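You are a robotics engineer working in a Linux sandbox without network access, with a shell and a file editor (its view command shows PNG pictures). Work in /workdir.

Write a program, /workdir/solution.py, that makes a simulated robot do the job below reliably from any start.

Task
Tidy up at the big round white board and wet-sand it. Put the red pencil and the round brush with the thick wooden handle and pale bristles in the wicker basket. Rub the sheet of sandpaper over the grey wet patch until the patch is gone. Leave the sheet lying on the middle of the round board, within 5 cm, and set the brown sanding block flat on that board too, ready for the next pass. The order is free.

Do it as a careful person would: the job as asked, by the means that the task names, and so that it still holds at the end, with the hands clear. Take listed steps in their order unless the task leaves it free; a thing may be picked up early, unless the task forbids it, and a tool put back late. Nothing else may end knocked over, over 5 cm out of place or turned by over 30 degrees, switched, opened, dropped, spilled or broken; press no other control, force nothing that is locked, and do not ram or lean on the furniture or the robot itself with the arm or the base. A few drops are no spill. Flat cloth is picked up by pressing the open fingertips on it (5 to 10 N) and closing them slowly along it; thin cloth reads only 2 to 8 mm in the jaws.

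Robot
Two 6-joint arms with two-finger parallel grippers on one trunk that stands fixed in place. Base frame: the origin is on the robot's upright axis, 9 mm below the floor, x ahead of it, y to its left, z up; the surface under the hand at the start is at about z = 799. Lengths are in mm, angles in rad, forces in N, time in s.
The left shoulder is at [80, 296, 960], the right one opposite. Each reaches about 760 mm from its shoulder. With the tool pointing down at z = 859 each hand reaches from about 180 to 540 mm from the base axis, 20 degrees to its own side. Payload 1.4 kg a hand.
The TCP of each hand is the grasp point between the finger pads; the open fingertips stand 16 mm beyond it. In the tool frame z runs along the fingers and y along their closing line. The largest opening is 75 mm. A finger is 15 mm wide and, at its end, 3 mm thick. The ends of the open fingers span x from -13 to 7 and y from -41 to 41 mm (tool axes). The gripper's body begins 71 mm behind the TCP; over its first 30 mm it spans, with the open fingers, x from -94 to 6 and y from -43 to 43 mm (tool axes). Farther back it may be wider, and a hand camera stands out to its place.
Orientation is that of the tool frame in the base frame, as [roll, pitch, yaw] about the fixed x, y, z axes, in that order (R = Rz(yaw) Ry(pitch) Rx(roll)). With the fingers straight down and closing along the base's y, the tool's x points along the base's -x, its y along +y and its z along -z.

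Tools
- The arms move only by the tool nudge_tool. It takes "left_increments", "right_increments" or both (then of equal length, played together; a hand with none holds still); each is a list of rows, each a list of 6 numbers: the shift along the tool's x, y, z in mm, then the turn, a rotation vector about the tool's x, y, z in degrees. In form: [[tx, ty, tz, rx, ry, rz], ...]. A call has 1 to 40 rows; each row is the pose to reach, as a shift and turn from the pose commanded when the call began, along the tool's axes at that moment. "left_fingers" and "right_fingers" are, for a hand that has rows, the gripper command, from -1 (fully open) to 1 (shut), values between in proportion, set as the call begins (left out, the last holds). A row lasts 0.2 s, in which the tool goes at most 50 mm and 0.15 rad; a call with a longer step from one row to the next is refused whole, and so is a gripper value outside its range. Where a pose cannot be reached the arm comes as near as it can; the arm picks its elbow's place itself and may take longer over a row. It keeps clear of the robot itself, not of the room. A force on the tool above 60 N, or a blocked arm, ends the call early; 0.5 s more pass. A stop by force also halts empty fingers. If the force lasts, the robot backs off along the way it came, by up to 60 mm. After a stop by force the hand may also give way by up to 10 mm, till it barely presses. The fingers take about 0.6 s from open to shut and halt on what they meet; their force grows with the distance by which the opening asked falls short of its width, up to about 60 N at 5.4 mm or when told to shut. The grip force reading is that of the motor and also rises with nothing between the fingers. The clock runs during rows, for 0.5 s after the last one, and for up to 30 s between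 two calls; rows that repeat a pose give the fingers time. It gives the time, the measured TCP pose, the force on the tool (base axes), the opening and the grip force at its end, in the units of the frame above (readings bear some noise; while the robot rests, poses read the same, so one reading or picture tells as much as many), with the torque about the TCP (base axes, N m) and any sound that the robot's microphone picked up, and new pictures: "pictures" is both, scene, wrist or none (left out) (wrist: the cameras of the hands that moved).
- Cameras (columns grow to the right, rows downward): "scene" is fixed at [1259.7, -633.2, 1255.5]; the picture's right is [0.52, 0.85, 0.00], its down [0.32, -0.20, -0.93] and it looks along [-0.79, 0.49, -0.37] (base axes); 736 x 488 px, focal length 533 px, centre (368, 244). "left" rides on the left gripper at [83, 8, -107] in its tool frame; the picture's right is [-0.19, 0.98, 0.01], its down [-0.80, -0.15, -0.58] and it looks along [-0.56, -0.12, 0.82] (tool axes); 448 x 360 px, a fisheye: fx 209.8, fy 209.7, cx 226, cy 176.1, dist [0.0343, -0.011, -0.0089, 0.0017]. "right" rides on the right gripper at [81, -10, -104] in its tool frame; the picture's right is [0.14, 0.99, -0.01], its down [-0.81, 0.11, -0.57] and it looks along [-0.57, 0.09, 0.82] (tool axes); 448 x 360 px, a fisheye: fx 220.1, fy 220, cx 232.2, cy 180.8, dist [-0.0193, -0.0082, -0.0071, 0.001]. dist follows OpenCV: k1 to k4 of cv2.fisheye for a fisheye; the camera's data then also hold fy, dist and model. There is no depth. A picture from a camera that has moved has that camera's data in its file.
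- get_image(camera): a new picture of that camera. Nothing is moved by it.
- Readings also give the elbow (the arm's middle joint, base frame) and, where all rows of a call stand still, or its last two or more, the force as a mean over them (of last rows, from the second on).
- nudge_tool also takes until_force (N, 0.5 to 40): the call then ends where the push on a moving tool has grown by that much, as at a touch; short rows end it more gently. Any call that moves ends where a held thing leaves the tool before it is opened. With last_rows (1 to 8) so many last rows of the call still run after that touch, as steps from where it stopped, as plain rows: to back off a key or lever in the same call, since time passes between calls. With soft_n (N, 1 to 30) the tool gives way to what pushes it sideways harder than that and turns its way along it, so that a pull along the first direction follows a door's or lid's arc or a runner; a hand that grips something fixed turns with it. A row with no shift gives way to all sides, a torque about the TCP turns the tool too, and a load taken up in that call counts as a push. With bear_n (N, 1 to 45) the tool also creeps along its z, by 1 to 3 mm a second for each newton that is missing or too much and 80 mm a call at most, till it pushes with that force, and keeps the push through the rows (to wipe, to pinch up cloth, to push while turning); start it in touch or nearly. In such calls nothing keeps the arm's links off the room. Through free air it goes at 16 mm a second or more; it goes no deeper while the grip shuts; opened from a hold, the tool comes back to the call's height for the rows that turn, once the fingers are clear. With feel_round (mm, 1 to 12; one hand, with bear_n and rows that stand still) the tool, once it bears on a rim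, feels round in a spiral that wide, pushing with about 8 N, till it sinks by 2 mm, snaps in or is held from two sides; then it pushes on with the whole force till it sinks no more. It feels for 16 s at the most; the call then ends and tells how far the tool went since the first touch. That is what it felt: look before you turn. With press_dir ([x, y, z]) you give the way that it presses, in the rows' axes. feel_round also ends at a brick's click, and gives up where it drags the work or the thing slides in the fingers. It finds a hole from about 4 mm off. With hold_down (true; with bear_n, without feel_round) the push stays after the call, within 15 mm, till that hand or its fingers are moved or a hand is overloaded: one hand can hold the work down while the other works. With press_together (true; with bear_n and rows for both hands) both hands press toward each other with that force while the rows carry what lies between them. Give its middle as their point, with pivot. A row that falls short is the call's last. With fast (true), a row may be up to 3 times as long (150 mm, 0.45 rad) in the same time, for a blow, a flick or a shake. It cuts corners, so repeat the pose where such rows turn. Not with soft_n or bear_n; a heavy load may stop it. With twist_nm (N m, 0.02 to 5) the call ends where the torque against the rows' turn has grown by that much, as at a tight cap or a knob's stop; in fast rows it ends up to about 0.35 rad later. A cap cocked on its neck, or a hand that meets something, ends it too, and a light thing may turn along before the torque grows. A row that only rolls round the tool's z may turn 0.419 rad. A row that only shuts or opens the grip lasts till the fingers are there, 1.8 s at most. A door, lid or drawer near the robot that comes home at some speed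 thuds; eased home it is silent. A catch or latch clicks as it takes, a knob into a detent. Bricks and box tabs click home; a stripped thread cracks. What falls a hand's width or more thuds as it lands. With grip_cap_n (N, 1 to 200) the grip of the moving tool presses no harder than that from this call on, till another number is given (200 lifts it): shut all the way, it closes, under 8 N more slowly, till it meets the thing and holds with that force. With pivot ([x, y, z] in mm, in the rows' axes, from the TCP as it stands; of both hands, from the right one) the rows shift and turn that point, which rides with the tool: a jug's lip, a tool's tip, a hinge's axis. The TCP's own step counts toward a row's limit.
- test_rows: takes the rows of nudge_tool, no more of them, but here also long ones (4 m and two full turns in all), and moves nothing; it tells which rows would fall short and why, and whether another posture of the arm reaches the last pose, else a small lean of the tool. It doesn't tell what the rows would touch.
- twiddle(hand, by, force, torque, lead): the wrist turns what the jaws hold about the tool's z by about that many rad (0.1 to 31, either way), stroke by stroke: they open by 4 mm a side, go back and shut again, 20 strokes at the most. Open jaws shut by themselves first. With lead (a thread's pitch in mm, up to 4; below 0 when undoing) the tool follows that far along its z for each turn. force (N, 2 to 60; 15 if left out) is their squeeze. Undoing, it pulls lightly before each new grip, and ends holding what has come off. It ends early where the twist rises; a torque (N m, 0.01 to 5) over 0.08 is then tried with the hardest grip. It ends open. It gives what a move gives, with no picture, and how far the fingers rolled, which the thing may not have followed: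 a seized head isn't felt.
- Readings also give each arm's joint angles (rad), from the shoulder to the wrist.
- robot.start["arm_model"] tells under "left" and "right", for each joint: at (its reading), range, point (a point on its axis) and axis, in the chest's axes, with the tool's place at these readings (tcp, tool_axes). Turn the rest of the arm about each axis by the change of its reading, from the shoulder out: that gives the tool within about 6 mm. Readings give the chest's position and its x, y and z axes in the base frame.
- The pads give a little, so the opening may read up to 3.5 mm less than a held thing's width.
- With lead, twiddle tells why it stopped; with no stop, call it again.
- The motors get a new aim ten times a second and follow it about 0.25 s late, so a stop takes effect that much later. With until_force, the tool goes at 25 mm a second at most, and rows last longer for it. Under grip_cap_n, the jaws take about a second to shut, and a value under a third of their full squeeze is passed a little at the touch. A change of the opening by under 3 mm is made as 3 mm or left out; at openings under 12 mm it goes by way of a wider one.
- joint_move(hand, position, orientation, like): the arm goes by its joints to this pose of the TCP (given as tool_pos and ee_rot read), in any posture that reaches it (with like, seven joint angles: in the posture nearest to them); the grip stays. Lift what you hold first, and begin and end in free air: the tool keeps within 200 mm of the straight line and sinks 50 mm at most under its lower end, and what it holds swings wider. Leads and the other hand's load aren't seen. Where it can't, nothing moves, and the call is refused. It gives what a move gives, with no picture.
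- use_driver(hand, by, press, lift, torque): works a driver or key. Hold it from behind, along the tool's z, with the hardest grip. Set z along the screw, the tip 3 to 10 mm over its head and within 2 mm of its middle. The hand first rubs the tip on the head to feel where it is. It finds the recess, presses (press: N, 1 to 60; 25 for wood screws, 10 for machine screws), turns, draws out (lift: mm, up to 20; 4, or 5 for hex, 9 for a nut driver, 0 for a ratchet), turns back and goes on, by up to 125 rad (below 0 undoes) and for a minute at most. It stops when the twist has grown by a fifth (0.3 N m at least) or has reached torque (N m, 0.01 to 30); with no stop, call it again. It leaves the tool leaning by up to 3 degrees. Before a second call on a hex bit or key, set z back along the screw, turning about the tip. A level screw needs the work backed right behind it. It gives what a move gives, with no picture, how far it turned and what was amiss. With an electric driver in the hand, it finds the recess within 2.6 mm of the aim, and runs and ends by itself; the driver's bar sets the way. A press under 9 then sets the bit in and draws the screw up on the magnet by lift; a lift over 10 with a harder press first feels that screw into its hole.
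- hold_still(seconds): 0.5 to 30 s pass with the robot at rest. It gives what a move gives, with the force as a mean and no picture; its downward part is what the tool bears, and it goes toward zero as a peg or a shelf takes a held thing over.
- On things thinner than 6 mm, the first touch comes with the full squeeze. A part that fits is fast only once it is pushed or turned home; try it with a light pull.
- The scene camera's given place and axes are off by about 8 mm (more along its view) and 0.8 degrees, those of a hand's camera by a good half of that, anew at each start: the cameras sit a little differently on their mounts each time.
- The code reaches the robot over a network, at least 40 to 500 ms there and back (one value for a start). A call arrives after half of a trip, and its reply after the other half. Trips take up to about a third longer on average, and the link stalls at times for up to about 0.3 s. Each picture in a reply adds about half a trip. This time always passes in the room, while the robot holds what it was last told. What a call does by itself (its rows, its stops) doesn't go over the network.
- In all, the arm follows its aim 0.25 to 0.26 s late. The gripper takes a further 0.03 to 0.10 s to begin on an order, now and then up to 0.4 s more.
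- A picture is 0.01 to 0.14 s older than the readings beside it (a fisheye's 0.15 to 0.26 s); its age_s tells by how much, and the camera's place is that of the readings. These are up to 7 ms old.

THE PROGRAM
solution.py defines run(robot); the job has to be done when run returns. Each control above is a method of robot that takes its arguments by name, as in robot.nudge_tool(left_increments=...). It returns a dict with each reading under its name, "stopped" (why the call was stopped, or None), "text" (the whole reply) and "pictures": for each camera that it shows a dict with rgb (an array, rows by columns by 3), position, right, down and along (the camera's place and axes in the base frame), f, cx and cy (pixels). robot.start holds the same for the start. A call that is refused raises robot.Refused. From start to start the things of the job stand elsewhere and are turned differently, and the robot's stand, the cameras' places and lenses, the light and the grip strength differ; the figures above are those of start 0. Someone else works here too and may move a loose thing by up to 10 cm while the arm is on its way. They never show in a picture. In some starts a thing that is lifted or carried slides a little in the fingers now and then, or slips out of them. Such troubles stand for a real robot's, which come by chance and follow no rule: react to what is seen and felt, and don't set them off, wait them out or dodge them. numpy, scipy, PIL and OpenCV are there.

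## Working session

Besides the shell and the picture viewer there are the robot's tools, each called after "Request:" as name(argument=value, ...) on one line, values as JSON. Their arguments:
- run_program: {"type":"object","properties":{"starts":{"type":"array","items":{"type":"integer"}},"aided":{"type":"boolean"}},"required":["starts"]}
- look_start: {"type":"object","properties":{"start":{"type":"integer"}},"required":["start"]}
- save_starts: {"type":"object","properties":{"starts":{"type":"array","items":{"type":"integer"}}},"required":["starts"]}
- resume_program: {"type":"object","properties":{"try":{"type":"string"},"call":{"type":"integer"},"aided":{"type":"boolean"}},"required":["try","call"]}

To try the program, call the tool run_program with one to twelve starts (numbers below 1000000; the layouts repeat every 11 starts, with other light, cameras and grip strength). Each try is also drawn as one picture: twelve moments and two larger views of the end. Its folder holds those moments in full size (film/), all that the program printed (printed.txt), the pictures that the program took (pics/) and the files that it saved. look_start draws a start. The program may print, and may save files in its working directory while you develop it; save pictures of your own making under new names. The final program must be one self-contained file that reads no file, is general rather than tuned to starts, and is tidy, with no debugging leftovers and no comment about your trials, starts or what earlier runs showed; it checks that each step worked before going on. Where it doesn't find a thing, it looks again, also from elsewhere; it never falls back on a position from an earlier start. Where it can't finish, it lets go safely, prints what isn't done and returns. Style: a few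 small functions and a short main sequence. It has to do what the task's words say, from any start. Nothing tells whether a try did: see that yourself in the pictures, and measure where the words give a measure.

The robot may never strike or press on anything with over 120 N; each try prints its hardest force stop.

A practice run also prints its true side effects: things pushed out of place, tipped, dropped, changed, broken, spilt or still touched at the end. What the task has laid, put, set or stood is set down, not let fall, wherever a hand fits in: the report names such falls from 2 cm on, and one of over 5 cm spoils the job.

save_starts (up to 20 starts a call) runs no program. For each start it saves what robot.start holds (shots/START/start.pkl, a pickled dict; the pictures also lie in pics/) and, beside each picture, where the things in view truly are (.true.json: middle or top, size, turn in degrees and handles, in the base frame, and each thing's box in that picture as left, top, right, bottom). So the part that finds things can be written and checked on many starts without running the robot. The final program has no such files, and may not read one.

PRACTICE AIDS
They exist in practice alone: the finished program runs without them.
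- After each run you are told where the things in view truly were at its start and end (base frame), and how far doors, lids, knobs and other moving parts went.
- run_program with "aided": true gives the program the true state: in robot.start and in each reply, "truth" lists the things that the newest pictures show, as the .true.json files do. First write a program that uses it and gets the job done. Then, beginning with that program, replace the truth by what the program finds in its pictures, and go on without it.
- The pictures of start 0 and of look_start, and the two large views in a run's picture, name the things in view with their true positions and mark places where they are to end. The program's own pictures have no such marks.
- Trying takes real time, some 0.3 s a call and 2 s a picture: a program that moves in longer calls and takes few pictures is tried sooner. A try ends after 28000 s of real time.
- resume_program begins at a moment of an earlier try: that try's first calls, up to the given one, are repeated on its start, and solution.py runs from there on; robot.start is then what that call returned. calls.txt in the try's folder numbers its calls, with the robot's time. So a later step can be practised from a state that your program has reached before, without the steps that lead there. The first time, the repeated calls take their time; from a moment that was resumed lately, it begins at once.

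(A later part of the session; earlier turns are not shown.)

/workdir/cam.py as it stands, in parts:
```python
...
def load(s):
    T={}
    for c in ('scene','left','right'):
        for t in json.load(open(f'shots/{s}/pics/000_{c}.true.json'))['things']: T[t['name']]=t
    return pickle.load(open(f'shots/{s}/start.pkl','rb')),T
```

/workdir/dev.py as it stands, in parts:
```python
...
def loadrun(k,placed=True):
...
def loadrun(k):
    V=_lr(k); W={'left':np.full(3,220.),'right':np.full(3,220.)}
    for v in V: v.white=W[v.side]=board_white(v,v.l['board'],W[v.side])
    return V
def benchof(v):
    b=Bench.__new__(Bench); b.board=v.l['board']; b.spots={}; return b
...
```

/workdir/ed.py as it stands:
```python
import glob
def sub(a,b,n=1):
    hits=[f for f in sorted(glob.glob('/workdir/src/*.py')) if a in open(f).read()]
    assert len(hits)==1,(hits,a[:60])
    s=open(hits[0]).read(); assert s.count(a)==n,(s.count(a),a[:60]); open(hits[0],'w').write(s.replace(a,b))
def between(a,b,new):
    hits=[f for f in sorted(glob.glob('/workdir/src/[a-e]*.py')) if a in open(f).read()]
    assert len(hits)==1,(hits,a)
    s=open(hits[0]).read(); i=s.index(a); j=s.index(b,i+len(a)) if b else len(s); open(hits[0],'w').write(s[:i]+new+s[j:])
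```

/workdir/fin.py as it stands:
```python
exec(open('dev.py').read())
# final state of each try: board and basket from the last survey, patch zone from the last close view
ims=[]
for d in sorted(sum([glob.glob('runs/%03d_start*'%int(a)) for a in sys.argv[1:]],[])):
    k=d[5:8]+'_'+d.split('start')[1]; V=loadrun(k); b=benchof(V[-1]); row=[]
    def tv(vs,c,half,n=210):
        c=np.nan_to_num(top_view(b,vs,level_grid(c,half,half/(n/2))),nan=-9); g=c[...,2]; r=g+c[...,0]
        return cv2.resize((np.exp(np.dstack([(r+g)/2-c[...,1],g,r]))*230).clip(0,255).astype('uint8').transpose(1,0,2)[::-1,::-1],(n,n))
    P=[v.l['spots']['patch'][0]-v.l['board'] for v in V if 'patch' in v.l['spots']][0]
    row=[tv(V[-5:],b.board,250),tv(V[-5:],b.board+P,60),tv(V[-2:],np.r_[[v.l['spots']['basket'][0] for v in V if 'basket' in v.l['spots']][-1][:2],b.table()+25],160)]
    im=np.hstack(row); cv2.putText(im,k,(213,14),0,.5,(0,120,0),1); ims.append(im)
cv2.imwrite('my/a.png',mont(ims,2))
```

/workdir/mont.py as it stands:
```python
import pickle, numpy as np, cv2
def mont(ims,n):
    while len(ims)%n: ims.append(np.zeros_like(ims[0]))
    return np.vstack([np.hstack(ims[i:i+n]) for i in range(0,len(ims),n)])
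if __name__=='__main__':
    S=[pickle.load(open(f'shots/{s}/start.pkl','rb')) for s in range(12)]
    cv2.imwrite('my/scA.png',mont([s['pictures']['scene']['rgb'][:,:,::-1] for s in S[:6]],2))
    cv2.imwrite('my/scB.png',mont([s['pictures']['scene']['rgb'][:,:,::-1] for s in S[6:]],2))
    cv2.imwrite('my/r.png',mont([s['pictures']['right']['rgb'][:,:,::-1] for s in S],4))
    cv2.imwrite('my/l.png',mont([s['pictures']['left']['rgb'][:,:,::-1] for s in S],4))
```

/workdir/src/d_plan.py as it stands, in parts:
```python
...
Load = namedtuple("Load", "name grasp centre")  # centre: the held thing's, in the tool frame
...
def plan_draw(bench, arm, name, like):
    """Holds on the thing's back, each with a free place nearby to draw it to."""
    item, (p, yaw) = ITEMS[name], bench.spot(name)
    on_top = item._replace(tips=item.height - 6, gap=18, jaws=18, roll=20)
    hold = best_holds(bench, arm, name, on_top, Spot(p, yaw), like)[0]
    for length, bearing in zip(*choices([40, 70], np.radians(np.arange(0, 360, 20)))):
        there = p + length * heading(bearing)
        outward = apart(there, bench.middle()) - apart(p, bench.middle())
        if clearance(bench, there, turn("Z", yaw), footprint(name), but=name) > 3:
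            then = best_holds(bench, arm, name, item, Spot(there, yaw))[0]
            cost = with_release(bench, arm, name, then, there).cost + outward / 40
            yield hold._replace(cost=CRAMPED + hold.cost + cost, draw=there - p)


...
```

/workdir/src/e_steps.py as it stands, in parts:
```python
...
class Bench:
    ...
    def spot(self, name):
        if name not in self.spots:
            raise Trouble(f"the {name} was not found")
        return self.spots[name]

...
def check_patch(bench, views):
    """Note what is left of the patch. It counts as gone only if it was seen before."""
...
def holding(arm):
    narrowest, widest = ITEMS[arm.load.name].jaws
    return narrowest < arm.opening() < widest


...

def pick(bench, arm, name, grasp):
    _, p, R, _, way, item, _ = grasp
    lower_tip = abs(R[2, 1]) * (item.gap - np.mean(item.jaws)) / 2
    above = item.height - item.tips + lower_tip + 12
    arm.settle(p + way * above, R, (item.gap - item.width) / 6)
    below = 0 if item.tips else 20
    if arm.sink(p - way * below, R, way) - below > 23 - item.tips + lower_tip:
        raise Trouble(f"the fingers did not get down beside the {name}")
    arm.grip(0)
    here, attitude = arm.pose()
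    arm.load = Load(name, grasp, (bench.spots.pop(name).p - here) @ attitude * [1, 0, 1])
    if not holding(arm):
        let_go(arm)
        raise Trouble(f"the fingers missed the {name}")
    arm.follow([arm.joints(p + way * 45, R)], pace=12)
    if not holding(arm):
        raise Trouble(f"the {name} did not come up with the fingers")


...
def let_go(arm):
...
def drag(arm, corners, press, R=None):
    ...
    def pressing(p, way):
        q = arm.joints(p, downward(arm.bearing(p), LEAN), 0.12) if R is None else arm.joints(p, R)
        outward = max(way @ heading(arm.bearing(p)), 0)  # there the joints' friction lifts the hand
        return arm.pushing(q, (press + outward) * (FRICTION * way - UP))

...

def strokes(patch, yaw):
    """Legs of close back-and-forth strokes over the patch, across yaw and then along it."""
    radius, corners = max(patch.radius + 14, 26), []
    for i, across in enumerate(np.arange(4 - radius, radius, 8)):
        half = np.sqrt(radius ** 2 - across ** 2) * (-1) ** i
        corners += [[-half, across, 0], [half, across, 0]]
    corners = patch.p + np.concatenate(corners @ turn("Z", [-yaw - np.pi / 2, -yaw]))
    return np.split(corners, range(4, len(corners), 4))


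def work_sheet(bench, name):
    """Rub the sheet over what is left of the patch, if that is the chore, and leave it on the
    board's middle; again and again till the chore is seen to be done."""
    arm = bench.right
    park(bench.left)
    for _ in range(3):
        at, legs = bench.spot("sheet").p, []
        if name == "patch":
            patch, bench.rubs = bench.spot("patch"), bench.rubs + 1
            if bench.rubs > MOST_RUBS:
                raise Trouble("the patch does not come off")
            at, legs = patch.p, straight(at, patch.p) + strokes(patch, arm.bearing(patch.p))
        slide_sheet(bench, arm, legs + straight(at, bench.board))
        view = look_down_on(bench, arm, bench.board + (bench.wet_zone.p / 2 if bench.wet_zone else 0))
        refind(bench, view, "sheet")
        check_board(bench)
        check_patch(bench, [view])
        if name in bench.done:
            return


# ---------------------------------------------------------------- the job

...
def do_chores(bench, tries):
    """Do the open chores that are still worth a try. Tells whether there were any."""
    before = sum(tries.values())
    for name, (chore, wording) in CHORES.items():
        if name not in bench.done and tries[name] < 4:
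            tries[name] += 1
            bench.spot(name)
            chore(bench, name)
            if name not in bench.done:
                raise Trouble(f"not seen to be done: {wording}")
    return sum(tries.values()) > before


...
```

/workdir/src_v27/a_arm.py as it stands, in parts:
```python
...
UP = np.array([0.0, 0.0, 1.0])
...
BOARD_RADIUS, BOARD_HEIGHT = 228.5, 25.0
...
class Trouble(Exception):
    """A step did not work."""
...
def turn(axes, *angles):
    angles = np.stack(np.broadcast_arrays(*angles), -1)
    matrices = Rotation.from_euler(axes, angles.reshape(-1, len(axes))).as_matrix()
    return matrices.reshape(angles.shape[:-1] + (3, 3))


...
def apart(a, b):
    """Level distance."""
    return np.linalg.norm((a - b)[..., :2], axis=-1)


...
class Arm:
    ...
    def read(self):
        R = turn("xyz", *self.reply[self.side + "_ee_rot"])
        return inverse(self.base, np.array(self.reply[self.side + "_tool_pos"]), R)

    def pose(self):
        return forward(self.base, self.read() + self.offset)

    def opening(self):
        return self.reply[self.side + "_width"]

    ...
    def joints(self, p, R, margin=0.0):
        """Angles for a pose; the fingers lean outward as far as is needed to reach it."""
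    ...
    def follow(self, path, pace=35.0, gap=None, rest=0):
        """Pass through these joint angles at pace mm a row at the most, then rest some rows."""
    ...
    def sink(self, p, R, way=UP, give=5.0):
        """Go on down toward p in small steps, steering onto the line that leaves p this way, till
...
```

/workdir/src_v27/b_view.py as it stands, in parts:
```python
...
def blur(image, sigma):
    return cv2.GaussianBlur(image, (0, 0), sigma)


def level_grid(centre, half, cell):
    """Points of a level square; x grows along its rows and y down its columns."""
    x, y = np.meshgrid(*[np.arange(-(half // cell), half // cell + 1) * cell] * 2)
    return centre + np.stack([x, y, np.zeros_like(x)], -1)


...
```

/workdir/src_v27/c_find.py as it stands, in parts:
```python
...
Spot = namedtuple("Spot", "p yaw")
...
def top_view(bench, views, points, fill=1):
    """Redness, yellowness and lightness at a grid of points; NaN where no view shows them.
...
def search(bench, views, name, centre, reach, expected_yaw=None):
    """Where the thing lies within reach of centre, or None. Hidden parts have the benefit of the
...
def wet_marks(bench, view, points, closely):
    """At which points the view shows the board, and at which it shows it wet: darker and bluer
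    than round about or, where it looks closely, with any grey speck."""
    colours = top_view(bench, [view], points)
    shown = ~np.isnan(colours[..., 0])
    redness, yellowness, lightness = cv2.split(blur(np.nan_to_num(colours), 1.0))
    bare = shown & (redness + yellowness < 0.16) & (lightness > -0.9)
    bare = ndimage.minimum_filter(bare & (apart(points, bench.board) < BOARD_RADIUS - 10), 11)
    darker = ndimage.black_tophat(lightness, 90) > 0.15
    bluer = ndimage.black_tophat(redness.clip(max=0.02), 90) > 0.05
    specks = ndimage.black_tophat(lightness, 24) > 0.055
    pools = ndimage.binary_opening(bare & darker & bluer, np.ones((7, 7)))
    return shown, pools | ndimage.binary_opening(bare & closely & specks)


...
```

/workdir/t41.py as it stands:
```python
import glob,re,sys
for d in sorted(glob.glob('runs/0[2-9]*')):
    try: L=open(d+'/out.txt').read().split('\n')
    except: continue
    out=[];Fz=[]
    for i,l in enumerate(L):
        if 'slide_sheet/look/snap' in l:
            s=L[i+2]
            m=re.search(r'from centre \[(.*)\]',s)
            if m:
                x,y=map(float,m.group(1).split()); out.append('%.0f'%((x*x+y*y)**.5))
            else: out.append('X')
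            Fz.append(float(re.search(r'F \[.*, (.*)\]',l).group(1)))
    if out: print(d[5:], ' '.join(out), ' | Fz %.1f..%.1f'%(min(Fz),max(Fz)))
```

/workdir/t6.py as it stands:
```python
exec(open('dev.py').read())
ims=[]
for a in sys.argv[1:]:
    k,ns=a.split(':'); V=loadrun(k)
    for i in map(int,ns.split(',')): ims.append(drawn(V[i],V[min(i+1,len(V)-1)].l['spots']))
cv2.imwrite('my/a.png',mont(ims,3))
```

```bash
cd /workdir && cp solution.py sol_v29.py; grep -n "find_patch\|find_board" runs/029_start144/out.txt | cut -c1-150; python3 t41.py | grep 029; python3 t6.py 29_144:2,3,4,7,15,16
```

```text
22:# find_board [ 471.8 -741.3  813.1]
33:# find_patch None
139:# find_board [ 473.9 -739.   813.4]
146:# find_patch None
166:# find_board [ 469.3 -744.2  813.3]
173:# find_patch None
193:# find_board [ 471.5 -742.4  813. ]
200:# find_patch None
220:# find_board [ 473.2 -739.8  813.3]
227:# find_patch None
258:# find_patch None
320:# find_board [ 469.7 -743.   813. ]
327:# find_patch None
029_start140 3 3 2 4 3 2 2 2 4 9 9 9 10 15 17 17 16 3  | Fz 2.6..5.3
029_start141 3 1 2 2 2 1 1 1 2 2 3 3 2 1 2 3 3  | Fz 1.8..5.2
029_start142 2 3 1 0 1 2 0 0 1 1 59 2 X 2 2 2  | Fz 1.8..5.2
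029_start143 2 2 1 1 1 1 1 0 0 1 2 4 5 4 7 7  | Fz 2.1..4.8
029_start144 4 4 2  | Fz 1.2..6.4
029_start145 3 3 2 1 1 1 2 1 1 2 1 0 0 0 1 2 3  | Fz 1.4..4.0
029_start146 2 2 1 1 0 0 1 0 2 2 2 4 3 1 2 3  | Fz 1.9..4.7
029_start147 1 3 2 5 4 4 4 3 4 5 5 5 5 5 4 5 8  | Fz 1.8..4.8
029_start148 4 2 2 1 2 2 2 2 3 3 8 7 7 7 7 8 8  | Fz 2.4..4.8
029_start149 2 3 1 1 1 1 1 2 2 2 3 2 1 2 2 3  | Fz 2.3..4.9
029_start150 2 2 0 3 1 1 1 1 2 2 4 3 3 4 3 3 5  | Fz 1.6..4.7
```

View /workdir/my/a.png

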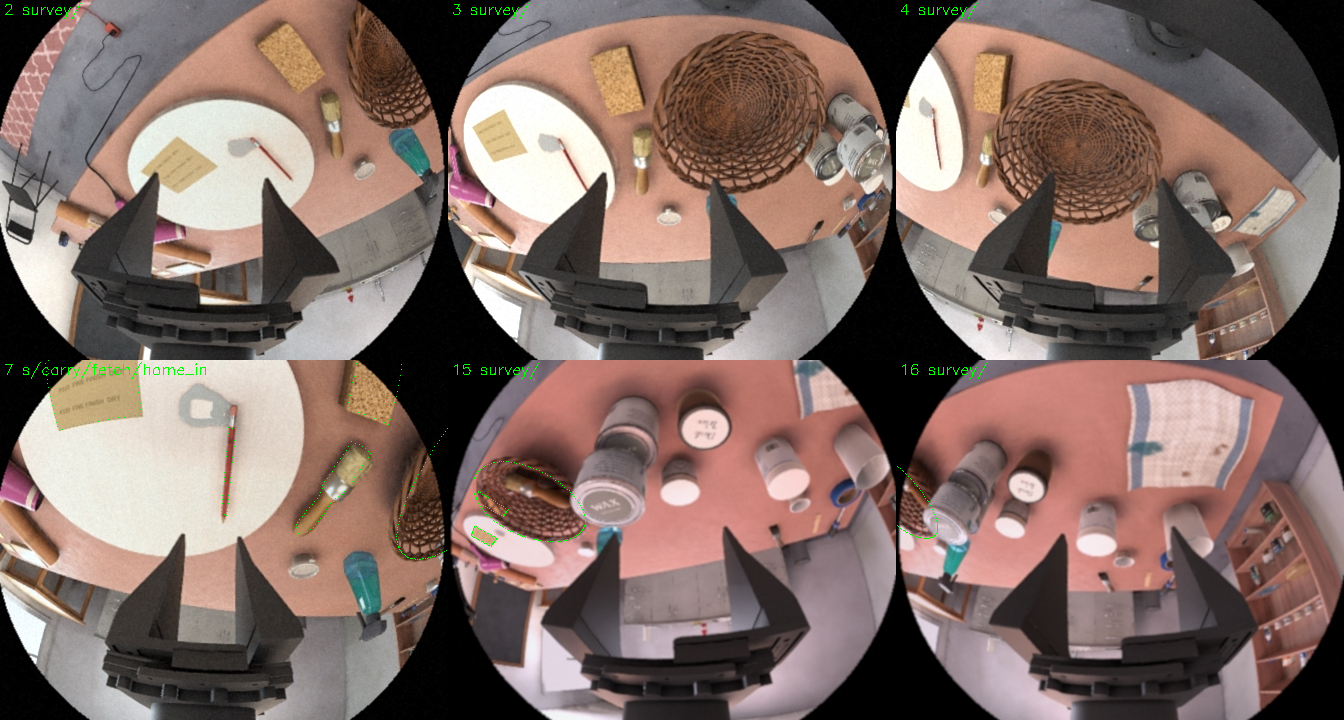

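```bash
cd /workdir && cat > t45.py <<'E'
exec(open('dev.py').read())
seen=set(); S=[]
for d in sorted(glob.glob('runs/0[12][0-9]*'))[::-1]:
    s=d.split('start')[1]; k=d[5:8]+'_'+s
    if s in seen or int(d[5:8]) in (12,14,15,16,17,19,23,24,25,26): continue
    try: V=loadrun(k)
    except Exception as e: continue
    seen.add(s); W=[v for v in V[:8] if v.side=='right' and 'sweep' in v.tag]
    b=benchof(W[0]); b.wet_zone=None
    nxt=V[W[-1].n+1].l['spots']
    if 'basket' in nxt: b.spots['basket']=Spot(*nxt['basket'])
    for v in W: v.l=None; v.arm=None
    S.append((k,b.board,b.spots.get('basket') and tuple(b.spots['basket']),[v.__dict__ for v in W],nxt.get('patch')))
    P=level_grid(b.board,BOARD_RADIUS+40,1); c=nxt['patch'][0] if 'patch' in nxt else b.board+[-57,114,0]; m=apart(P,c)<14; row=k
    for v in W:
        C=top_view(b,[v],P)
        if np.isnan(C[m]).mean()>.3: continue
        r,y,l=cv2.split(blur(np.nan_to_num(C),1.0))
        row+=' | %.2f %.3f %5.2f'%(np.median(ndimage.black_tophat(l,90)[m]),np.median(ndimage.black_tophat(r.clip(max=.02),90)[m]),np.median((r+y)[m]))
    print(row)
pickle.dump(S,open('my/sweeps.pkl','wb'))
E
python3 t45.py | awk '{print}' | sort -t'|' -k2.7 | head -14
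```

```text
029_144 | 0.24 0.000  0.04 | 0.23 0.012  0.03 | 0.26 0.014  0.00
028_120 | 0.05 0.062 -0.06 | 0.31 0.113 -0.18
020_107 | 0.21 0.062 -0.09 | 0.22 0.100 -0.16 | 0.22 0.073 -0.09
011_29 | 0.37 0.072 -0.11 | 0.36 0.065 -0.09 | 0.10 0.000  0.19 | 0.37 0.000  0.04
027_117 | 0.31 0.073 -0.12 | 0.30 0.108 -0.18 | 0.06 0.035 -0.05 | 0.31 0.051 -0.10
028_122 | 0.34 0.074 -0.08 | 0.35 0.082 -0.08 | 0.33 0.066 -0.10
011_30 | 0.42 0.078 -0.13 | 0.41 0.087 -0.15 | 0.40 0.085 -0.15
027_132 | 0.37 0.084 -0.13 | 0.36 0.019 -0.04 | 0.35 0.031 -0.05 | 0.38 0.000  0.02
018_100 | 0.38 0.090 -0.12 | 0.37 0.108 -0.16
020_109 | 0.19 0.091 -0.14 | 0.23 0.117 -0.19 | 0.21 0.114 -0.22
010_10 | 0.35 0.091 -0.14 | 0.36 0.092 -0.13
021_118 | 0.35 0.094 -0.14 | 0.35 0.103 -0.18 | 0.34 0.111 -0.20
021_115 | 0.36 0.094 -0.15 | 0.37 0.086 -0.14 | 0.39 0.080 -0.13
029_142 | 0.07 0.095 -0.12 | 0.26 0.129 -0.19
```

```bash
cd /workdir && cat > t46.py <<'E'
exec(open('dev.py').read())
import os
if not os.path.exists('my/wet.pkl'):
    seen=set(); S=[]
    for d in sorted(glob.glob('runs/0[12][0-9]*'))[::-1]:
        s=d.split('start')[1]; k=d[5:8]+'_'+s
        if s in seen or int(d[5:8]) in (12,14,15,16,17,19,23,24,25,26): continue
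        try: V=loadrun(k)
        except Exception as e: continue
        seen.add(s); rel=next((np.array(v.l['spots']['patch'][0])-v.l['board'] for v in V if 'patch' in v.l['spots']),np.array([-57,114,0]))
        rubbed=False
        for v in V:
            rubbed|='sheet' in v.tag and k!='029_144'
            if v.side=='right' and ('sweep' in v.tag or 'look_down_on' in v.tag):
                b=benchof(v); sp=V[min(v.n+5,len(V)-1)].l['spots']
                if 'basket' in sp: b.spots['basket']=Spot(*sp['basket'])
                P=level_grid(b.board,BOARD_RADIUS+40,1); C=top_view(b,[v],P)
                if (~np.isnan(C[...,0]))[apart(P,b.board)<220].mean()>.03: S.append((k,v.n,rubbed,rel,C.astype(np.float16)))
    pickle.dump(S,open('my/wet.pkl','wb'))
S=pickle.load(open('my/wet.pkl','rb')); P=level_grid(0*UP,BOARD_RADIUS+40,1); inside=apart(P,0)<BOARD_RADIUS-10; R={}
TH=(0.010,0.014,0.02)
for k,n,rubbed,rel,C in S:
    C=C.astype(np.float32); shown=~np.isnan(C[...,0]); r,y,l=cv2.split(blur(np.nan_to_num(C),1.0))
    bare=ndimage.minimum_filter(shown&(r+y<.16)&(l>-.9)&inside,11); darker=ndimage.black_tophat(l,90)>.15
    g=ndimage.gaussian_gradient_magnitude(l,1.5); z=apart(P,rel)<45; row=[]
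    for test in [ndimage.black_tophat(r.clip(max=.02),90)>.05]+[ndimage.binary_fill_holes((g>t)&inside) for t in TH]+[True]:
        w=ndimage.binary_opening(bare&darker&test,np.ones((7,7))); row.append((w[z].sum(),w[~z].sum()))
    R.setdefault(k,[]).append((n,rubbed,np.array(row)))
pickle.dump(R,open('my/wetR.pkl','wb'))
det=np.array([np.max([a[:,0] for n,rb,a in L if n<8],0) for L in R.values()]); print('least patch areas (bluer, enclosed x3, none):'); print(np.sort(det,0)[:5])
for k,L in R.items():
    for n,rb,a in L:
        if a[:4,1].any() or (rb and a[:4,0].any()): print(k,n,rb,'in',a[:,0],'out',a[:,1])
E
python3 t46.py > my/o.txt; wc -l my/o.txt; head -50 my/o.txt
```

```text
125 my/o.txt
least patch areas (bluer, enclosed x3, none):
[[   0 1605 1605    0 1605]
 [1280 1606 1606  831 1606]
 [1327 1791 1791 1605 1791]
 [1425 1865 1865 1791 1865]
 [1513 1872 1872 1865 1872]]
029_150 42 True in [0 0 0 0 0] out [  0 312 299   0 312]
029_149 41 True in [0 0 0 0 0] out [  0 163 161   0 163]
029_148 43 True in [0 0 0 0 0] out [  0 256 241   0 256]
029_148 44 True in [0 0 0 0 0] out [  0  85   0   0 284]
029_148 45 True in [0 0 0 0 0] out [  0 438 433 216 438]
029_147 50 True in [0 0 0 0 0] out [  0 791 318   0 794]
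029_147 51 True in [0 0 0 0 0] out [  0 672 553 286 791]
029_147 52 True in [0 0 0 0 0] out [  0 444 348   0 532]
029_146 40 True in [0 0 0 0 0] out [  0 515 472 387 515]
029_146 41 True in [0 0 0 0 0] out [  0 508 317  63 508]
029_146 42 True in [0 0 0 0 0] out [  0 444 368  98 462]
029_145 41 True in [0 0 0 0 0] out [  0 849 768 159 864]
029_143 40 True in [0 0 0 0 0] out [  0 115  98   0 115]
029_143 41 True in [0 0 0 0 0] out [  0 186 186   0 186]
029_143 42 True in [0 0 0 0 0] out [  0 245   0   0 245]
029_142 53 True in [0 0 0 0 0] out [  0 367 285  49 367]
029_142 54 True in [0 0 0 0 0] out [  0 315 168   0 315]
029_142 55 True in [0 0 0 0 0] out [  0 385 356   0 385]
029_141 3 False in [1777 2446 2421 2392 2446] out [  0 624   0   0 969]
029_141 4 False in [1809 2339 2338  248 2339] out [  0 552 552 552 552]
029_141 42 True in [0 0 0 0 0] out [  0 693 693 392 693]
029_141 43 True in [0 0 0 0 0] out [   0 1451 1193   70 1451]
029_141 44 True in [0 0 0 0 0] out [  0 238 189 166 238]
029_141 45 True in [0 0 0 0 0] out [ 0 63 63  0 63]
029_140 45 True in [0 0 0 0 0] out [  0 258   0   0 259]
029_140 46 True in [0 0 0 0 0] out [  0 180   0   0 180]
029_140 47 True in [0 0 0 0 0] out [  0 102   0   0 102]
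028_22 4 False in [2009 2155 2155 2155 2155] out [ 0 98  0  0 98]
028_22 41 True in [0 0 0 0 0] out [  0 205 178 108 205]
028_22 42 True in [0 0 0 0 0] out [  0 390 366  76 390]
028_22 43 True in [0 0 0 0 0] out [   0 1033  652    0 1034]
028_22 44 True in [0 0 0 0 0] out [  0 292 138   0 298]
028_120 45 True in [0 0 0 0 0] out [  0 524 519 451 524]
028_120 46 True in [0 0 0 0 0] out [  0 435 351   0 464]
028_120 47 True in [0 0 0 0 0] out [  0 336 238   0 372]
028_111 45 True in [0 0 0 0 0] out [  0 136   0   0 136]
027_132 39 True in [0 0 0 0 0] out [  0 694 434   0 879]
027_132 40 True in [0 0 0 0 0] out [  0 256 253   0 256]
027_127 35 True in [0 0 0 0 0] out [  0 382 358 180 382]
027_127 36 True in [0 0 0 0 0] out [  0 431 415 175 431]
027_127 37 True in [0 0 0 0 0] out [ 0 80 80  0 80]
027_127 38 True in [0 0 0 0 0] out [  0 271   0   0 285]
027_126 35 True in [0 0 0 0 0] out [  0 585 573 390 585]
027_126 36 True in [0 0 0 0 0] out [  0 280 183   0 280]
```

```bash
cd /workdir && cat > t47.py <<'E'
exec(open('dev.py').read())
S=pickle.load(open('my/wet.pkl','rb')); P=level_grid(0*UP,BOARD_RADIUS+40,1); inside=apart(P,0)<BOARD_RADIUS-10; T={}; F=[]; Rem=[]
for k,n,rubbed,rel,C in S:
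    C=C.astype(np.float32); shown=~np.isnan(C[...,0]); r,y,l=cv2.split(blur(np.nan_to_num(C),1.0))
    bare=ndimage.minimum_filter(shown&(r+y<.16)&(l>-.9)&inside,11); dark=ndimage.black_tophat(l,90)
    B,c=ndimage.label(ndimage.binary_opening(bare&(dark>.15),np.ones((7,7))))
    for i in range(1,c+1):
        m=B==i; ring=ndimage.maximum_filter(m,13)&~ndimage.maximum_filter(m,7); sh=(bare&(dark<.08))[ring].mean(); d=apart(P[m].mean(0),rel)
        if d<35 and not rubbed: T.setdefault(k,[]).append(round(sh,2))
        elif d<40: Rem.append((k,n,round(sh,2),m.sum()))
        else: F.append((round(sh,2),k,n,m.sum(),round(d)))
print(sorted((max(v),k,v) for k,v in T.items())[:8]); print(T['029_144']); print(sorted(F)[::-1][:10]); print(Rem)
E
python3 t47.py | sed 's/np.float64//g; s/np.int64//g; s/[()]//g'
```

```text
[0.68, '020_109', [0.68, 0.55, 0.32], 0.68, '028_120', [0.66, 0.66, 0.3, 0.68], 0.73, '029_142', [0.67, 0.73, 0.38, 0.49, 0.11], 0.75, '010_10', [0.48, 0.56, 0.75, 0.63, 0.71, 0.51, 0.63], 0.77, '010_1', [0.75, 0.77], 0.77, '018_100', [0.77, 0.77], 0.77, '027_127', [0.77, 0.74, 0.44, 0.74], 0.78, '028_111', [0.76, 0.78, 0.16]]
[0.78, 0.77, 0.55, 0.98, 1.0, 0.99, 0.98, 1.0, 0.66, 1.0, 1.0, 0.99, 0.99, 1.0, 0.99, 1.0, 0.8, 0.83, 0.61]
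[0.76, '018_100', 4, 489, 155, 0.73, '020_108', 3, 62, 167, 0.72, '010_1', 4, 791, 144, 0.64, '022_119', 3, 138, 162, 0.54, '022_119', 6, 145, 158, 0.52, '029_141', 4, 552, 115, 0.49, '022_119', 3, 990, 121, 0.46, '020_112', 6, 115, 138, 0.4, '022_119', 4, 251, 138, 0.38, '020_108', 3, 392, 137]
[]
```

```bash
cd /workdir && cat > t48.py <<'E'
exec(open('dev.py').read())
S=pickle.load(open('my/wet.pkl','rb')); P=level_grid(0*UP,BOARD_RADIUS+40,1); inside=apart(P,0)<BOARD_RADIUS-10; W={}; ims=[]
for k,n,rubbed,rel,C in S:
    if n>7: continue
    C=C.astype(np.float32); shown=~np.isnan(C[...,0]); r,y,l=cv2.split(blur(np.nan_to_num(C),1.0))
    bare=ndimage.minimum_filter(shown&(r+y<.16)&(l>-.9)&inside,11); dark=ndimage.black_tophat(l,90)
    w=ndimage.binary_opening(bare&(dark>.15),np.ones((7,7))); W.setdefault(k,[rel]).append(w)
    if w[apart(P,rel)>50].sum()>400:
        g=np.exp(l); im=(np.dstack([np.exp((2*l+r)/2-y),g,np.exp(l+r)])*220*shown[...,None]).clip(0,255).astype('uint8'); im[cv2.Canny(w.astype('uint8')*255,50,100)>0]=(0,0,255); cv2.putText(im,f'{k}:{n}',(3,24),0,.9,(0,255,0),2); ims.append(cv2.resize(im,(280,280),interpolation=cv2.INTER_AREA))
out=[]
for k,(rel,*w) in W.items():
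    v=np.sum(w,0); B,c=ndimage.label(v>0); t=f=0
    for i in range(1,c+1):
        m=B==i
        if apart(P[m].mean(0),rel)<35: t=max(t,v[m].sum())
        else: f=max(f,v[m].sum())
    out.append((round(float(f/t),2),k,int(t),int(f)))
print(sorted(out)[::-1][:8]); cv2.imwrite('my/a.png',np.hstack(ims[:5]))
E
python3 t48.py
```

```text
[(0.2, '010_1', 3951, 791), (0.16, '029_141', 9435, 1521), (0.16, '022_119', 8803, 1402), (0.12, '018_100', 4108, 489), (0.08, '020_108', 8167, 642), (0.04, '027_123', 6876, 242), (0.04, '020_110', 7670, 338), (0.02, '018_106', 6873, 128)]
```

View /workdir/my/a.png

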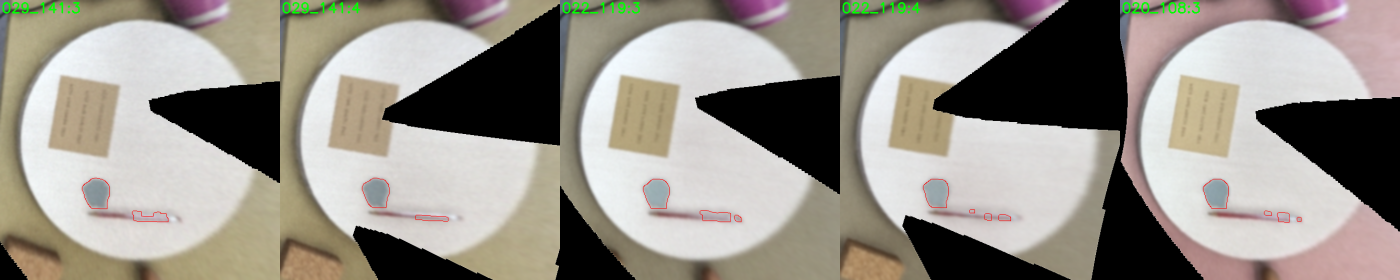

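```bash
cd /workdir && cat > t49.py <<'E'
exec(open('dev.py').read())
S=pickle.load(open('my/wet.pkl','rb')); P=level_grid(0*UP,BOARD_RADIUS+40,1); inside=apart(P,0)<BOARD_RADIUS-10; T={}; F=[]
for k,n,rubbed,rel,C in S:
    C=C.astype(np.float32); shown=~np.isnan(C[...,0]); r,y,l=cv2.split(blur(np.nan_to_num(C),1.0))
    bare=ndimage.minimum_filter(shown&(r+y<.16)&(l>-.9)&inside,11); dark=bare&(ndimage.black_tophat(l,90)>.15)
    w=2*ndimage.distance_transform_cdt(dark)-1; z=apart(P,rel)<45
    if n<8: T[k]=max(T.get(k,0),int(w[z].max()))
    F.append((int(w[~z].max()),k,n))
    if rubbed and w[z].max()>=7: print('in zone after rub',k,n,w[z].max())
print(sorted((v,k) for k,v in T.items())[:8]); print(sorted(F)[::-1][:10])
E
python3 t49.py
```

```text
[(29, '020_109'), (29, '029_142'), (33, '020_107'), (33, '028_111'), (33, '029_144'), (35, '010_1'), (35, '013_24'), (35, '020_110')]
[(17, '022_119', 3), (17, '020_108', 3), (17, '010_1', 4), (15, '029_141', 42), (15, '029_141', 3), (15, '018_100', 4), (13, '029_147', 51), (13, '029_147', 50), (13, '029_145', 41), (13, '027_132', 39)]
```

```bash
cd /workdir && python3 - <<'E'
from ed import *
sub('''    """At which points the view shows the board, and at which it shows it wet: darker and bluer
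    than round about or, where it looks closely, with any grey speck."""''','''    """At which points the view shows the board, and at which it shows it wet: with a dark mark
    that is broad or bluish or, where it looks closely, with any grey speck."""''')
sub('''    darker = ndimage.black_tophat(lightness, 90) > 0.15
''','''    darker = bare & (ndimage.black_tophat(lightness, 90) > 0.15)
''')
sub('''    specks = ndimage.black_tophat(lightness, 24) > 0.055
    pools = ndimage.binary_opening(bare & darker & bluer, np.ones((7, 7)))
    return shown, pools | ndimage.binary_opening(bare & closely & specks)
''','''    specks = bare & (ndimage.black_tophat(lightness, 24) > 0.055)
    pools = ndimage.grey_opening(darker, 21) | ndimage.grey_opening(darker & bluer, 7)
    return shown, pools | ndimage.binary_opening(closely & (darker | specks))
''')
sub('''        if name == "patch":
            patch, bench.rubs = bench.spot("patch"), bench.rubs + 1
''','''        if name == "patch" and "patch" in bench.spots:
            patch, bench.rubs = bench.spots["patch"], bench.rubs + 1
''')
sub('''        if name in bench.done:
            return


# ---------------------------------------------------------------- the job''','''        if name in bench.done or name not in bench.spots:
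            return


# ---------------------------------------------------------------- the job''')
sub('''            bench.spot(name)
            chore(bench, name)''','''            chore(bench, name)''')
E
grep -n "slide_sheet/drag\|search sheet" runs/029_start142/out.txt | sed 's/do_chores.work_sheet.slide_sheet.//' | sed -n '20,36p' | cut -c1-150; python3 t6.py 29_142:26,27,28,30,31,32
```

```text
171:  r drag t200 [ 419.1 -288.6  829.4] e [6.2 0.3 7.8] F [3.3, -0.1, 1.7] w 0.0 
174:# search sheet v26 reach 140 fit 0.68 [ 418.8 -289.9  806.6] 135 from centre [ 0.  -0.9]
175:  r drag t206 [ 438.1 -266.9  828.8] e [9.5 0.6 7. ] F [-2.4, 0.3, 2.9] w 0.0 
178:# search sheet v27 reach 140 fit 0.67 [ 438.9 -267.7  806.6] 145 from centre [ 0.6 -0.9]
179:  r drag t213 [ 445.7 -248.6  829.4] e [12.7  1.   7.4] F [2.2, 0.2, 3.1] w 0.0 
182:# search sheet v28 reach 140 fit 0.46 [ 387.6 -261.6  806.6] 136 from centre [-58.1 -12.8]
187:# search sheet v29 reach 140 fit 0.76 [ 386.3 -258.8  806.6] 135 from centre [-1.2  2.8]
191:# search sheet v30 reach 140 fit 0.73 [ 385.4 -260.   806.6] 135 from centre [-0.9 -1.2]
198:  r drag t234 [ 440.8 -231.3  830.7] e [11.1  2.1  9.3] F [3.1, 1.5, 4.3] w 0.0 
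201:# search sheet v31 reach 140 fit 0.68 [ 442.7 -231.5  806.6] 149 from centre [1.6 1.2]
202:  r drag t241 [ 436.4 -216.4  829.8] e [15.6  3.8  7.6] F [-0.3, 1.2, 3.0] w 0.0 
205:# search sheet v32 reach 140 fit 0.39 NONE
210:# search sheet v33 reach 140 fit 0.41 NONE
235:# search sheet v36 reach 520 fit 0.71 [ 365.9 -230.3  805.6] 144 from centre [ -52.2 -104.4]
242:# search sheet v41 reach 140 fit 0.72 [ 372.5 -232.8  805.6] 146 from centre [ 6.6 -2.5]
246:# search sheet v42 reach 140 fit 0.67 [ 376.5 -231.2  805.6] 146 from centre [4.1 1.6]
253:  r drag t297 [ 395.1 -273.9  828.6] e [4.5 2.1 5.9] F [-2.1, 0.2, 3.2] w 0.0 
```

View /workdir/my/a.png

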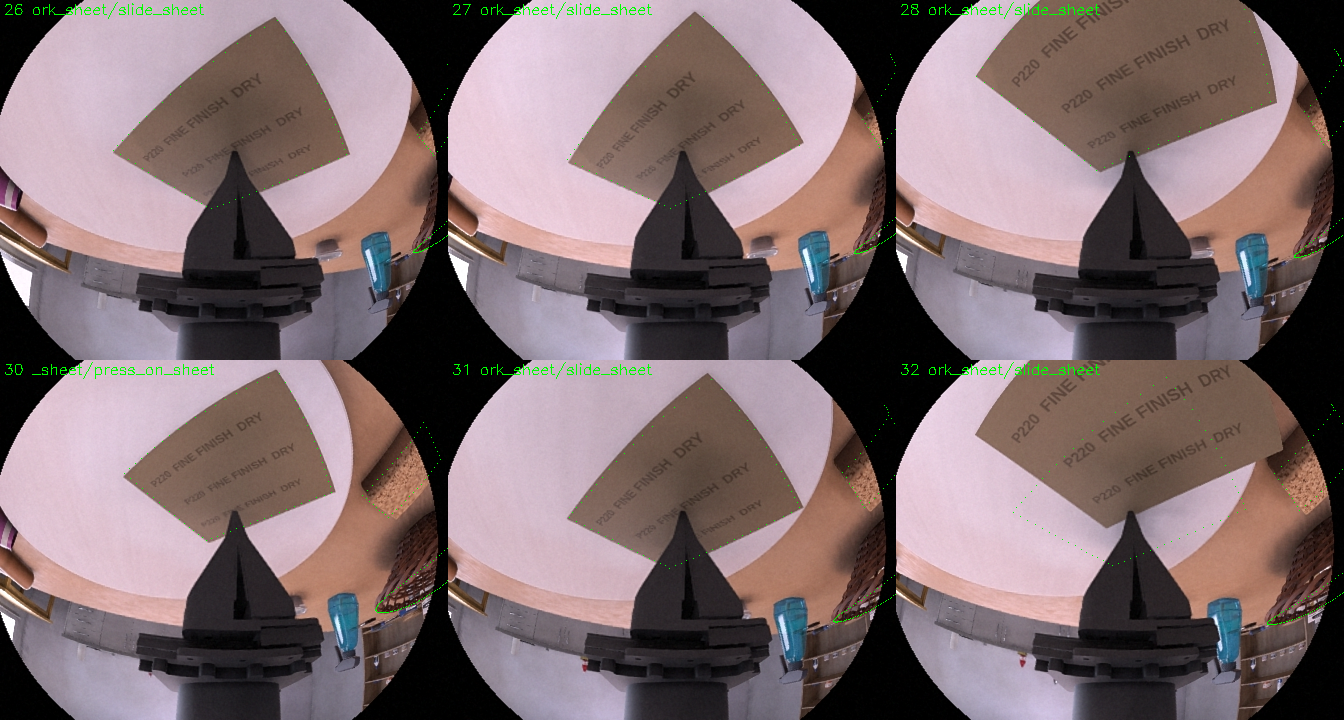

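```bash
cd /workdir && python3 - <<'E'
from ed import *
sub('''def strokes(patch, yaw):
    """Legs of close back-and-forth strokes over the patch, across yaw and then along it."""
    radius, corners = max(patch.radius + 14, 26), []
    for i, across in enumerate(np.arange(4 - radius, radius, 8)):
        half = np.sqrt(radius ** 2 - across ** 2) * (-1) ** i
        corners += [[-half, across, 0], [half, across, 0]]
    corners = patch.p + np.concatenate(corners @ turn("Z", [-yaw - np.pi / 2, -yaw]))
    return np.split(corners, range(4, len(corners), 4))
''','''def strokes(patch, bearing):
    """Legs of close back-and-forth strokes over the patch. They run across the arm's bearing,
    the way in which the soft arm presses most evenly."""
    radius, corners = max(patch.radius + 14, 26), []
    for i, out in enumerate(np.arange(3 - radius, radius, 4)):
        half = np.sqrt(radius ** 2 - out ** 2) * (-1) ** i
        corners += [[out, -half, 0], [out, half, 0]]
    return np.split(patch.p + corners @ turn("Z", -bearing), range(6, len(corners), 6))
''')
sub('''  # there the joints' friction lifts the hand''','''  # that way the hand tends to ride up''')
E
grep -n -B14 -A1 "left the tool" runs/029_start147/out.txt | sed 's/do_chores.//' | cut -c1-170 | head -30; grep -n "search brush\|search pencil\|search block" runs/029_start147/out.txt | cut -c1-120
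```

```text
82-  r carry/fetch/pick/sink t85 [544.1 -30.3 868.7] e [-3.6  0.4  6.3] F [-4.5, -2.3, -0.2] w 64.3 
83-  r carry/fetch/pick/sink t86 [546.6 -31.1 863.1] e [-3.1 -0.1  5.8] F [-5.1, -2.6, -0.6] w 64.3 
84-  r carry/fetch/pick/sink t86 [547.5 -31.  856.3] e [-4.   0.1  3.9] F [-7.3, -5.2, -0.6] w 64.3 
85-  r carry/fetch/pick/sink t87 [550.3 -29.9 852.1] e [-3.6  1.5  4.7] F [-8.7, -4.1, 0.2] w 64.3 
86-  r carry/fetch/pick/sink t88 [553.8 -31.3 848.3] e [-2.   1.1  6. ] F [-3.7, -2.0, 0.7] w 64.3 
87-  r carry/fetch/pick/sink t89 [556.2 -29.8 846.7] e [-0.7  3.1  9.4] F [-4.7, -2.5, 1.2] w 64.3 
88-  r carry/fetch/pick/sink t90 [556.6 -30.2 842.1] e [-0.2  2.6  9.9] F [-0.4, 0.7, 1.9] w 64.3 
89-  r carry/fetch/pick/sink t90 [557.9 -30.9 836.1] e [0.3 3.  8.9] F [2.1, 2.0, 1.5] w 64.3 
90-  r carry/fetch/pick/sink t91 [559.1 -33.2 830. ] e [0.4 1.7 7.7] F [-2.7, -1.2, 1.5] w 64.3 
91-  r carry/fetch/pick/sink t92 [560.3 -32.6 827.4] e [ 0.   2.6 10.1] F [-0.5, -0.3, 3.2] w 64.3 
92-  r carry/fetch/pick/sink t93 [560.5 -32.4 827.5] e [ 0.3  2.8 15.2] F [7.7, 6.7, 4.5] w 64.3 
93-  r carry/fetch/pick/sink t94 [560.4 -32.5 826.9] e [ 0.2  2.7 19.6] F [0.7, 2.0, 6.7] w 64.3 
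94-  r carry/fetch/pick/grip t96 [564.1 -29.5 821.8] e [ 3.8  5.7 14.7] F [0.8, 0.4, 3.8] w 28.9 
95-  r carry/fetch/pick t98 [546.9 -35.4 841.4] e [ -1.9  -4.6 -15.6] F [-0.4, -1.6, -1.7] w 20.6 
96:  r carry/deliver/travel t99 [551.4 -33.5 862.5] e [ 209.1 -168.3  -86.2] F [0.4, -0.7, -0.3] w 0.0 ['stopped in row 1 (right hand): the held thing left the tool; the 
97-  r clear_hands/rise t101 [ 505.8  -59.9 1023.2] e [ 1.2 -1.1 -5.9] F [8.5, 6.5, 3.4] w 0.0 
27:# search pencil v2 reach 70 fit 0.27 NONE
28:# search pencil v2 reach 520 fit 0.84 [ 501.6 -188.2  819.5] 155 from centre [ 85.9 -75.6]
29:# search brush v2 reach 70 fit 0.19 NONE
30:# search brush v2 reach 520 fit 0.60 [566.9 -23.1 809.5] 78 from centre [151.3  89.5]
31:# search block v2 reach 520 fit 0.71 [318.8 -81.  805.5] 175 from centre [-96.9  31.6]
37:# search pencil v7 reach 140 fit 0.81 [ 502.5 -192.   819.5] 156 from centre [ 0.9 -3.8]
41:# search pencil v8 reach 140 fit 0.75 [ 497.8 -191.   819.5] 155 from centre [-4.7  0.9]
71:# search pencil v10 reach 70 fit 0.82 [353.2 146.6 808.5] 151 from centre [ 4.1 20. ]
75:# search brush v11 reach 140 fit 0.67 [567.  -22.4 809.5] 77 from centre [0.1 0.7]
79:# search brush v12 reach 140 fit 0.66 [568.8 -20.4 809.5] 78 from centre [1.8 2. ]
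122:# search brush v15 reach 70 fit 0.36 NONE
123:# search brush v15 reach 520 fit 0.65 [586.5 -43.8 810.7] 67 from centre [176.2  63.8]
124:# search block v15 reach 520 fit 0.72 [317.4 -80.4 806.7] -5 from centre [-92.8  27.2]
130:# search brush v20 reach 140 fit 0.68 [594.3 -33.1 810.7] 74 from centre [ 7.8 10.7]
134:# search brush v21 reach 140 fit 0.67 [595.7 -34.2 810.7] 74 from centre [ 1.5 -1.1]
170:# search brush v23 reach 70 fit 0.82 [350.9 142.9 824.7] 318 from centre [-4.2  8.2]
262:# search block v44 reach 140 fit 0.72 [317.1 -80.1 806.7] 175 from centre [-0.3  0.3]
266:# search block v45 reach 140 fit 0.70 [319.  -77.6 806.7] 175 from centre [1.9 2.5]
299:# search block v47 reach 140 fit 0.76 [ 467.9 -500.5  831.7] 0 from centre [-5.   2.8]
325:# search block v50 reach 520 fit 0.64 [ 462.1 -501.5  829.3] -0 from centre [  51.2 -393.1]
```

```bash
cd /workdir && grep -n "home_in brush" runs/029_start147/out.txt; cat > t50.py <<'E'
import glob,re,sys,numpy as np
for d in sorted(sum([glob.glob('runs/%03d_start*'%int(a)) for a in sys.argv[2:]],[])):
    L=open(d+'/out.txt').read().split('\n')
    for i,l in enumerate(L):
        if l.startswith('# home_in '+sys.argv[1]) and 'draw None' in l:
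            m=re.search(r'(\w+) cost (\S+) \[(.*?)\] zaxis \[(.*?)\] pitch (\S+)',l); p=np.array(m.group(3).split(),float); z=np.array(m.group(4).split(),float)
            j=next(j for j in range(i+1,len(L)) if 'pick/settle' not in L[j] and 'pick/sink' not in L[j])
            P=lambda l:np.array(re.search(r' t\d+ \[(.*?)\]',l).group(1).split(),float); w=lambda l:float(re.search(r' w (\S+)',l).group(1))
            if 'grip' not in L[j]: print(d[5:],'no grip'); continue
            ws=[w(x) for x in L[j:j+5] if ' w ' in x]
            print(d[5:8],d[14:],m.group(1)[0],'lean %2.0f pitch %3s'%(np.degrees(np.arccos(min(-z[2]/57,1))),m.group(5)),'dz %3.0f %3.0f'%(P(L[j-1])[2]-p[2],P(L[j])[2]-p[2]),'w',*ws)
E
python3 t50.py brush 27 28 29; python3 t6.py 29_147:11,12,21
```

```text
80:# home_in brush right cost 2.6 [564.9 -34.3 811.7] zaxis [ 20.9   5.6 -52.7] pitch 10 draw None
135:# home_in brush right cost 3.8 [590.4 -47.8 813.6] zaxis [ 25.5   3.  -50.9] pitch 10 draw None
027 117 l lean 22 pitch  10 dz  14  13 w 22.8 22.8 22.8 22.8
027 120 r lean 20 pitch  20 dz  14  14 w 25.5 25.5 25.5 25.5
027 121 l lean 25 pitch   0 dz  15  10 w 35.0 35.0 35.0 35.0
027 123 r lean 35 pitch  25 dz  18  14 w 26.9 26.9 26.9 26.9
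027 126 r lean 30 pitch  30 dz   9   7 w 28.1 28.1 28.1 28.1
027 127 r lean 29 pitch  15 dz  15  13 w 29.0 29.0 29.0 29.0
027 132 l lean 16 pitch   5 dz  12   8 w 35.3 35.3 35.3 35.3
028 111 r lean 11 pitch  10 dz   6   4 w 25.8 25.8 25.8 25.8
028 120 r lean 25 pitch  25 dz  10  10 w 25.2 25.2 25.2 25.2
028 122 r lean 10 pitch  10 dz   8   7 w 26.4 26.4 26.4 26.4
028 22 l lean 14 pitch  10 dz   9   6 w 36.6 36.6 36.6 36.6
029 140 r lean  5 pitch   5 dz   6   6 w 25.8 25.8 25.8 25.8
029 141 l lean 20 pitch   5 dz   8   6 w 26.0 26.0 26.0 26.0
029 142 r lean 25 pitch  25 dz  12  12 w 23.6 23.6 23.6 23.6
029 143 l lean 25 pitch   0 dz  17  12 w 35.1 35.1 35.1 35.1
029 144 r lean 11 pitch  10 dz   6   4 w 27.0 27.0 27.0 27.0
029 145 r lean 32 pitch  20 dz  16  10 w 26.9 26.9 26.9 26.9
029 146 r lean 11 pitch   5 dz  10   7 w 36.5 36.5 36.5 36.5
029 147 r lean 22 pitch  10 dz  15  10 w 28.9 20.6 0.0 0.0 0.0
029 147 r lean 27 pitch  10 dz  14   7 w 26.7 26.7 26.6 26.6
029 148 r lean 27 pitch  25 dz   9   6 w 27.9 27.9 26.4 26.4
029 149 l lean 25 pitch  -5 dz  17  13 w 36.4 36.4 35.8 35.6
029 150 r lean 22 pitch  10 dz  11   8 w 36.0 36.0 36.0 36.0
```

View /workdir/my/a.png

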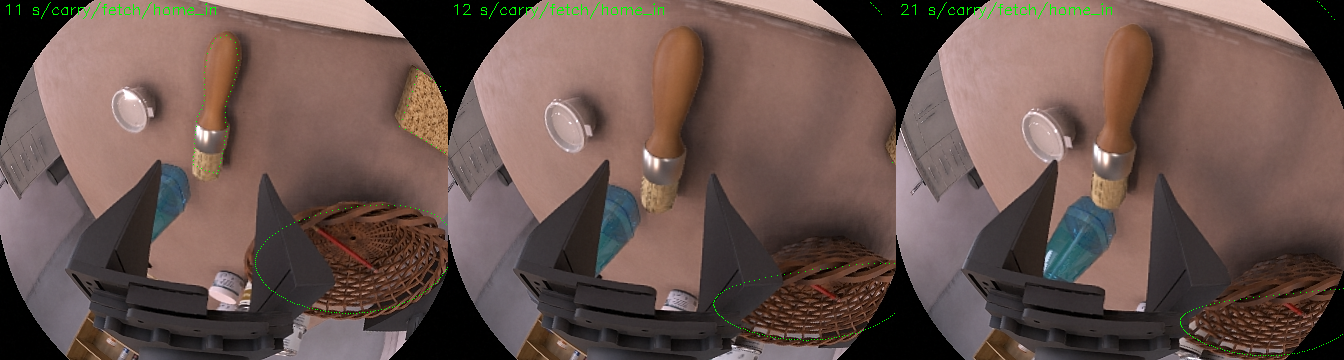

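```bash
cd /workdir && python3 - <<'E'
from ed import *
sub('''    here, attitude = arm.pose()
    arm.load = Load(name, grasp, (bench.spots.pop(name).p - here) @ attitude * [1, 0, 1])
    if not holding(arm):
        let_go(arm)
        raise Trouble(f"the fingers missed the {name}")
    arm.follow([arm.joints(p + way * 45, R)], pace=12)
    if not holding(arm):
        raise Trouble(f"the {name} did not come up with the fingers")
''','''    (here, attitude), width = arm.pose(), arm.opening()
    arm.load = Load(name, grasp, (bench.spots.pop(name).p - here) @ attitude * [1, 0, 1])
    if holding(arm):
        arm.follow([arm.joints(p + way * 45, R)], pace=12)
        if arm.opening() > 0.8 * width:
            return
    if holding(arm):
        arm.sink(here, R, way)
    let_go(arm)
    raise Trouble(f"the fingers got no firm hold on the {name}")
''')
sub('''def pick(bench, arm, name, grasp):
''','''def pick(bench, arm, name, grasp):
    """Grip the thing and lift it a little. If it slides in the fingers, set it back."""
''')
E
cat > t51.py <<'E'
exec(open('dev.py').read())
for k in sys.argv[1:]:
    V=loadrun(k); G=[]; row=k
    for v in V:
        if v.side!='right': continue
        if 'sweep' in v.tag:
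            if G and G[-1][-1].n==v.n-1 and 'sweep' in G[-1][-1].tag: G[-1].append(v)
            else: G.append([v])
        elif 'look_down_on' in v.tag: G.append([v])
    zone=None
    for g in G:
        b=benchof(g[0]); b.wet_zone=zone; b.first={}; b.done=set(); check_patch(b,g); zone=b.wet_zone; p=b.spots.get('patch')
        row+=' | '+('%s r%.0f'%((p.p-b.board)[:2].round().astype(int),p.radius) if p else '-')
    print(row)
E
python3 t51.py 29_140 29_141 29_142 29_143 29_144 29_145 29_146 29_147 29_148 29_149 29_150 22_119; python3 fin.py 29
```

```text
29_140 | [-62 115] r30 | - | - | -
29_141 | [-82 105] r32 | - | -
29_142 | [-64 116] r29 | - | - | -
29_143 | [-81 104] r30 | - | -
29_144 | [-58 113] r26 | [-61 116] r30 | [-58 114] r30 | [-60 115] r31 | [-61 118] r31 | [-60 117] r31 | [-59 116] r30
29_145 | [-77 106] r30 | - | -
29_146 | [-69 110] r30 | - | -
29_147 | [-67 112] r30 | [-69 112] r30 | - | -
29_148 | [-63 115] r30 | - | -
29_149 | [-74 107] r27 | - | -
29_150 | [-75 109] r31 | - | -
22_119 | [-81 105] r31 | - | -Traceback (most recent call last):
  File "/workdir/fin.py", line 9, in <module>
    P=[v.l['spots']['patch'][0]-v.l['board'] for v in V if 'patch' in v.l['spots']][0]
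      ~~~~~~~~~~~~~~~~~~~~~~~~~~~~~~~~~~~~~~~~~~~~~~~~~~~~~~~~~~~~~~~~~~~~~~~~~~~~~^^^
IndexError: list index out of range
```

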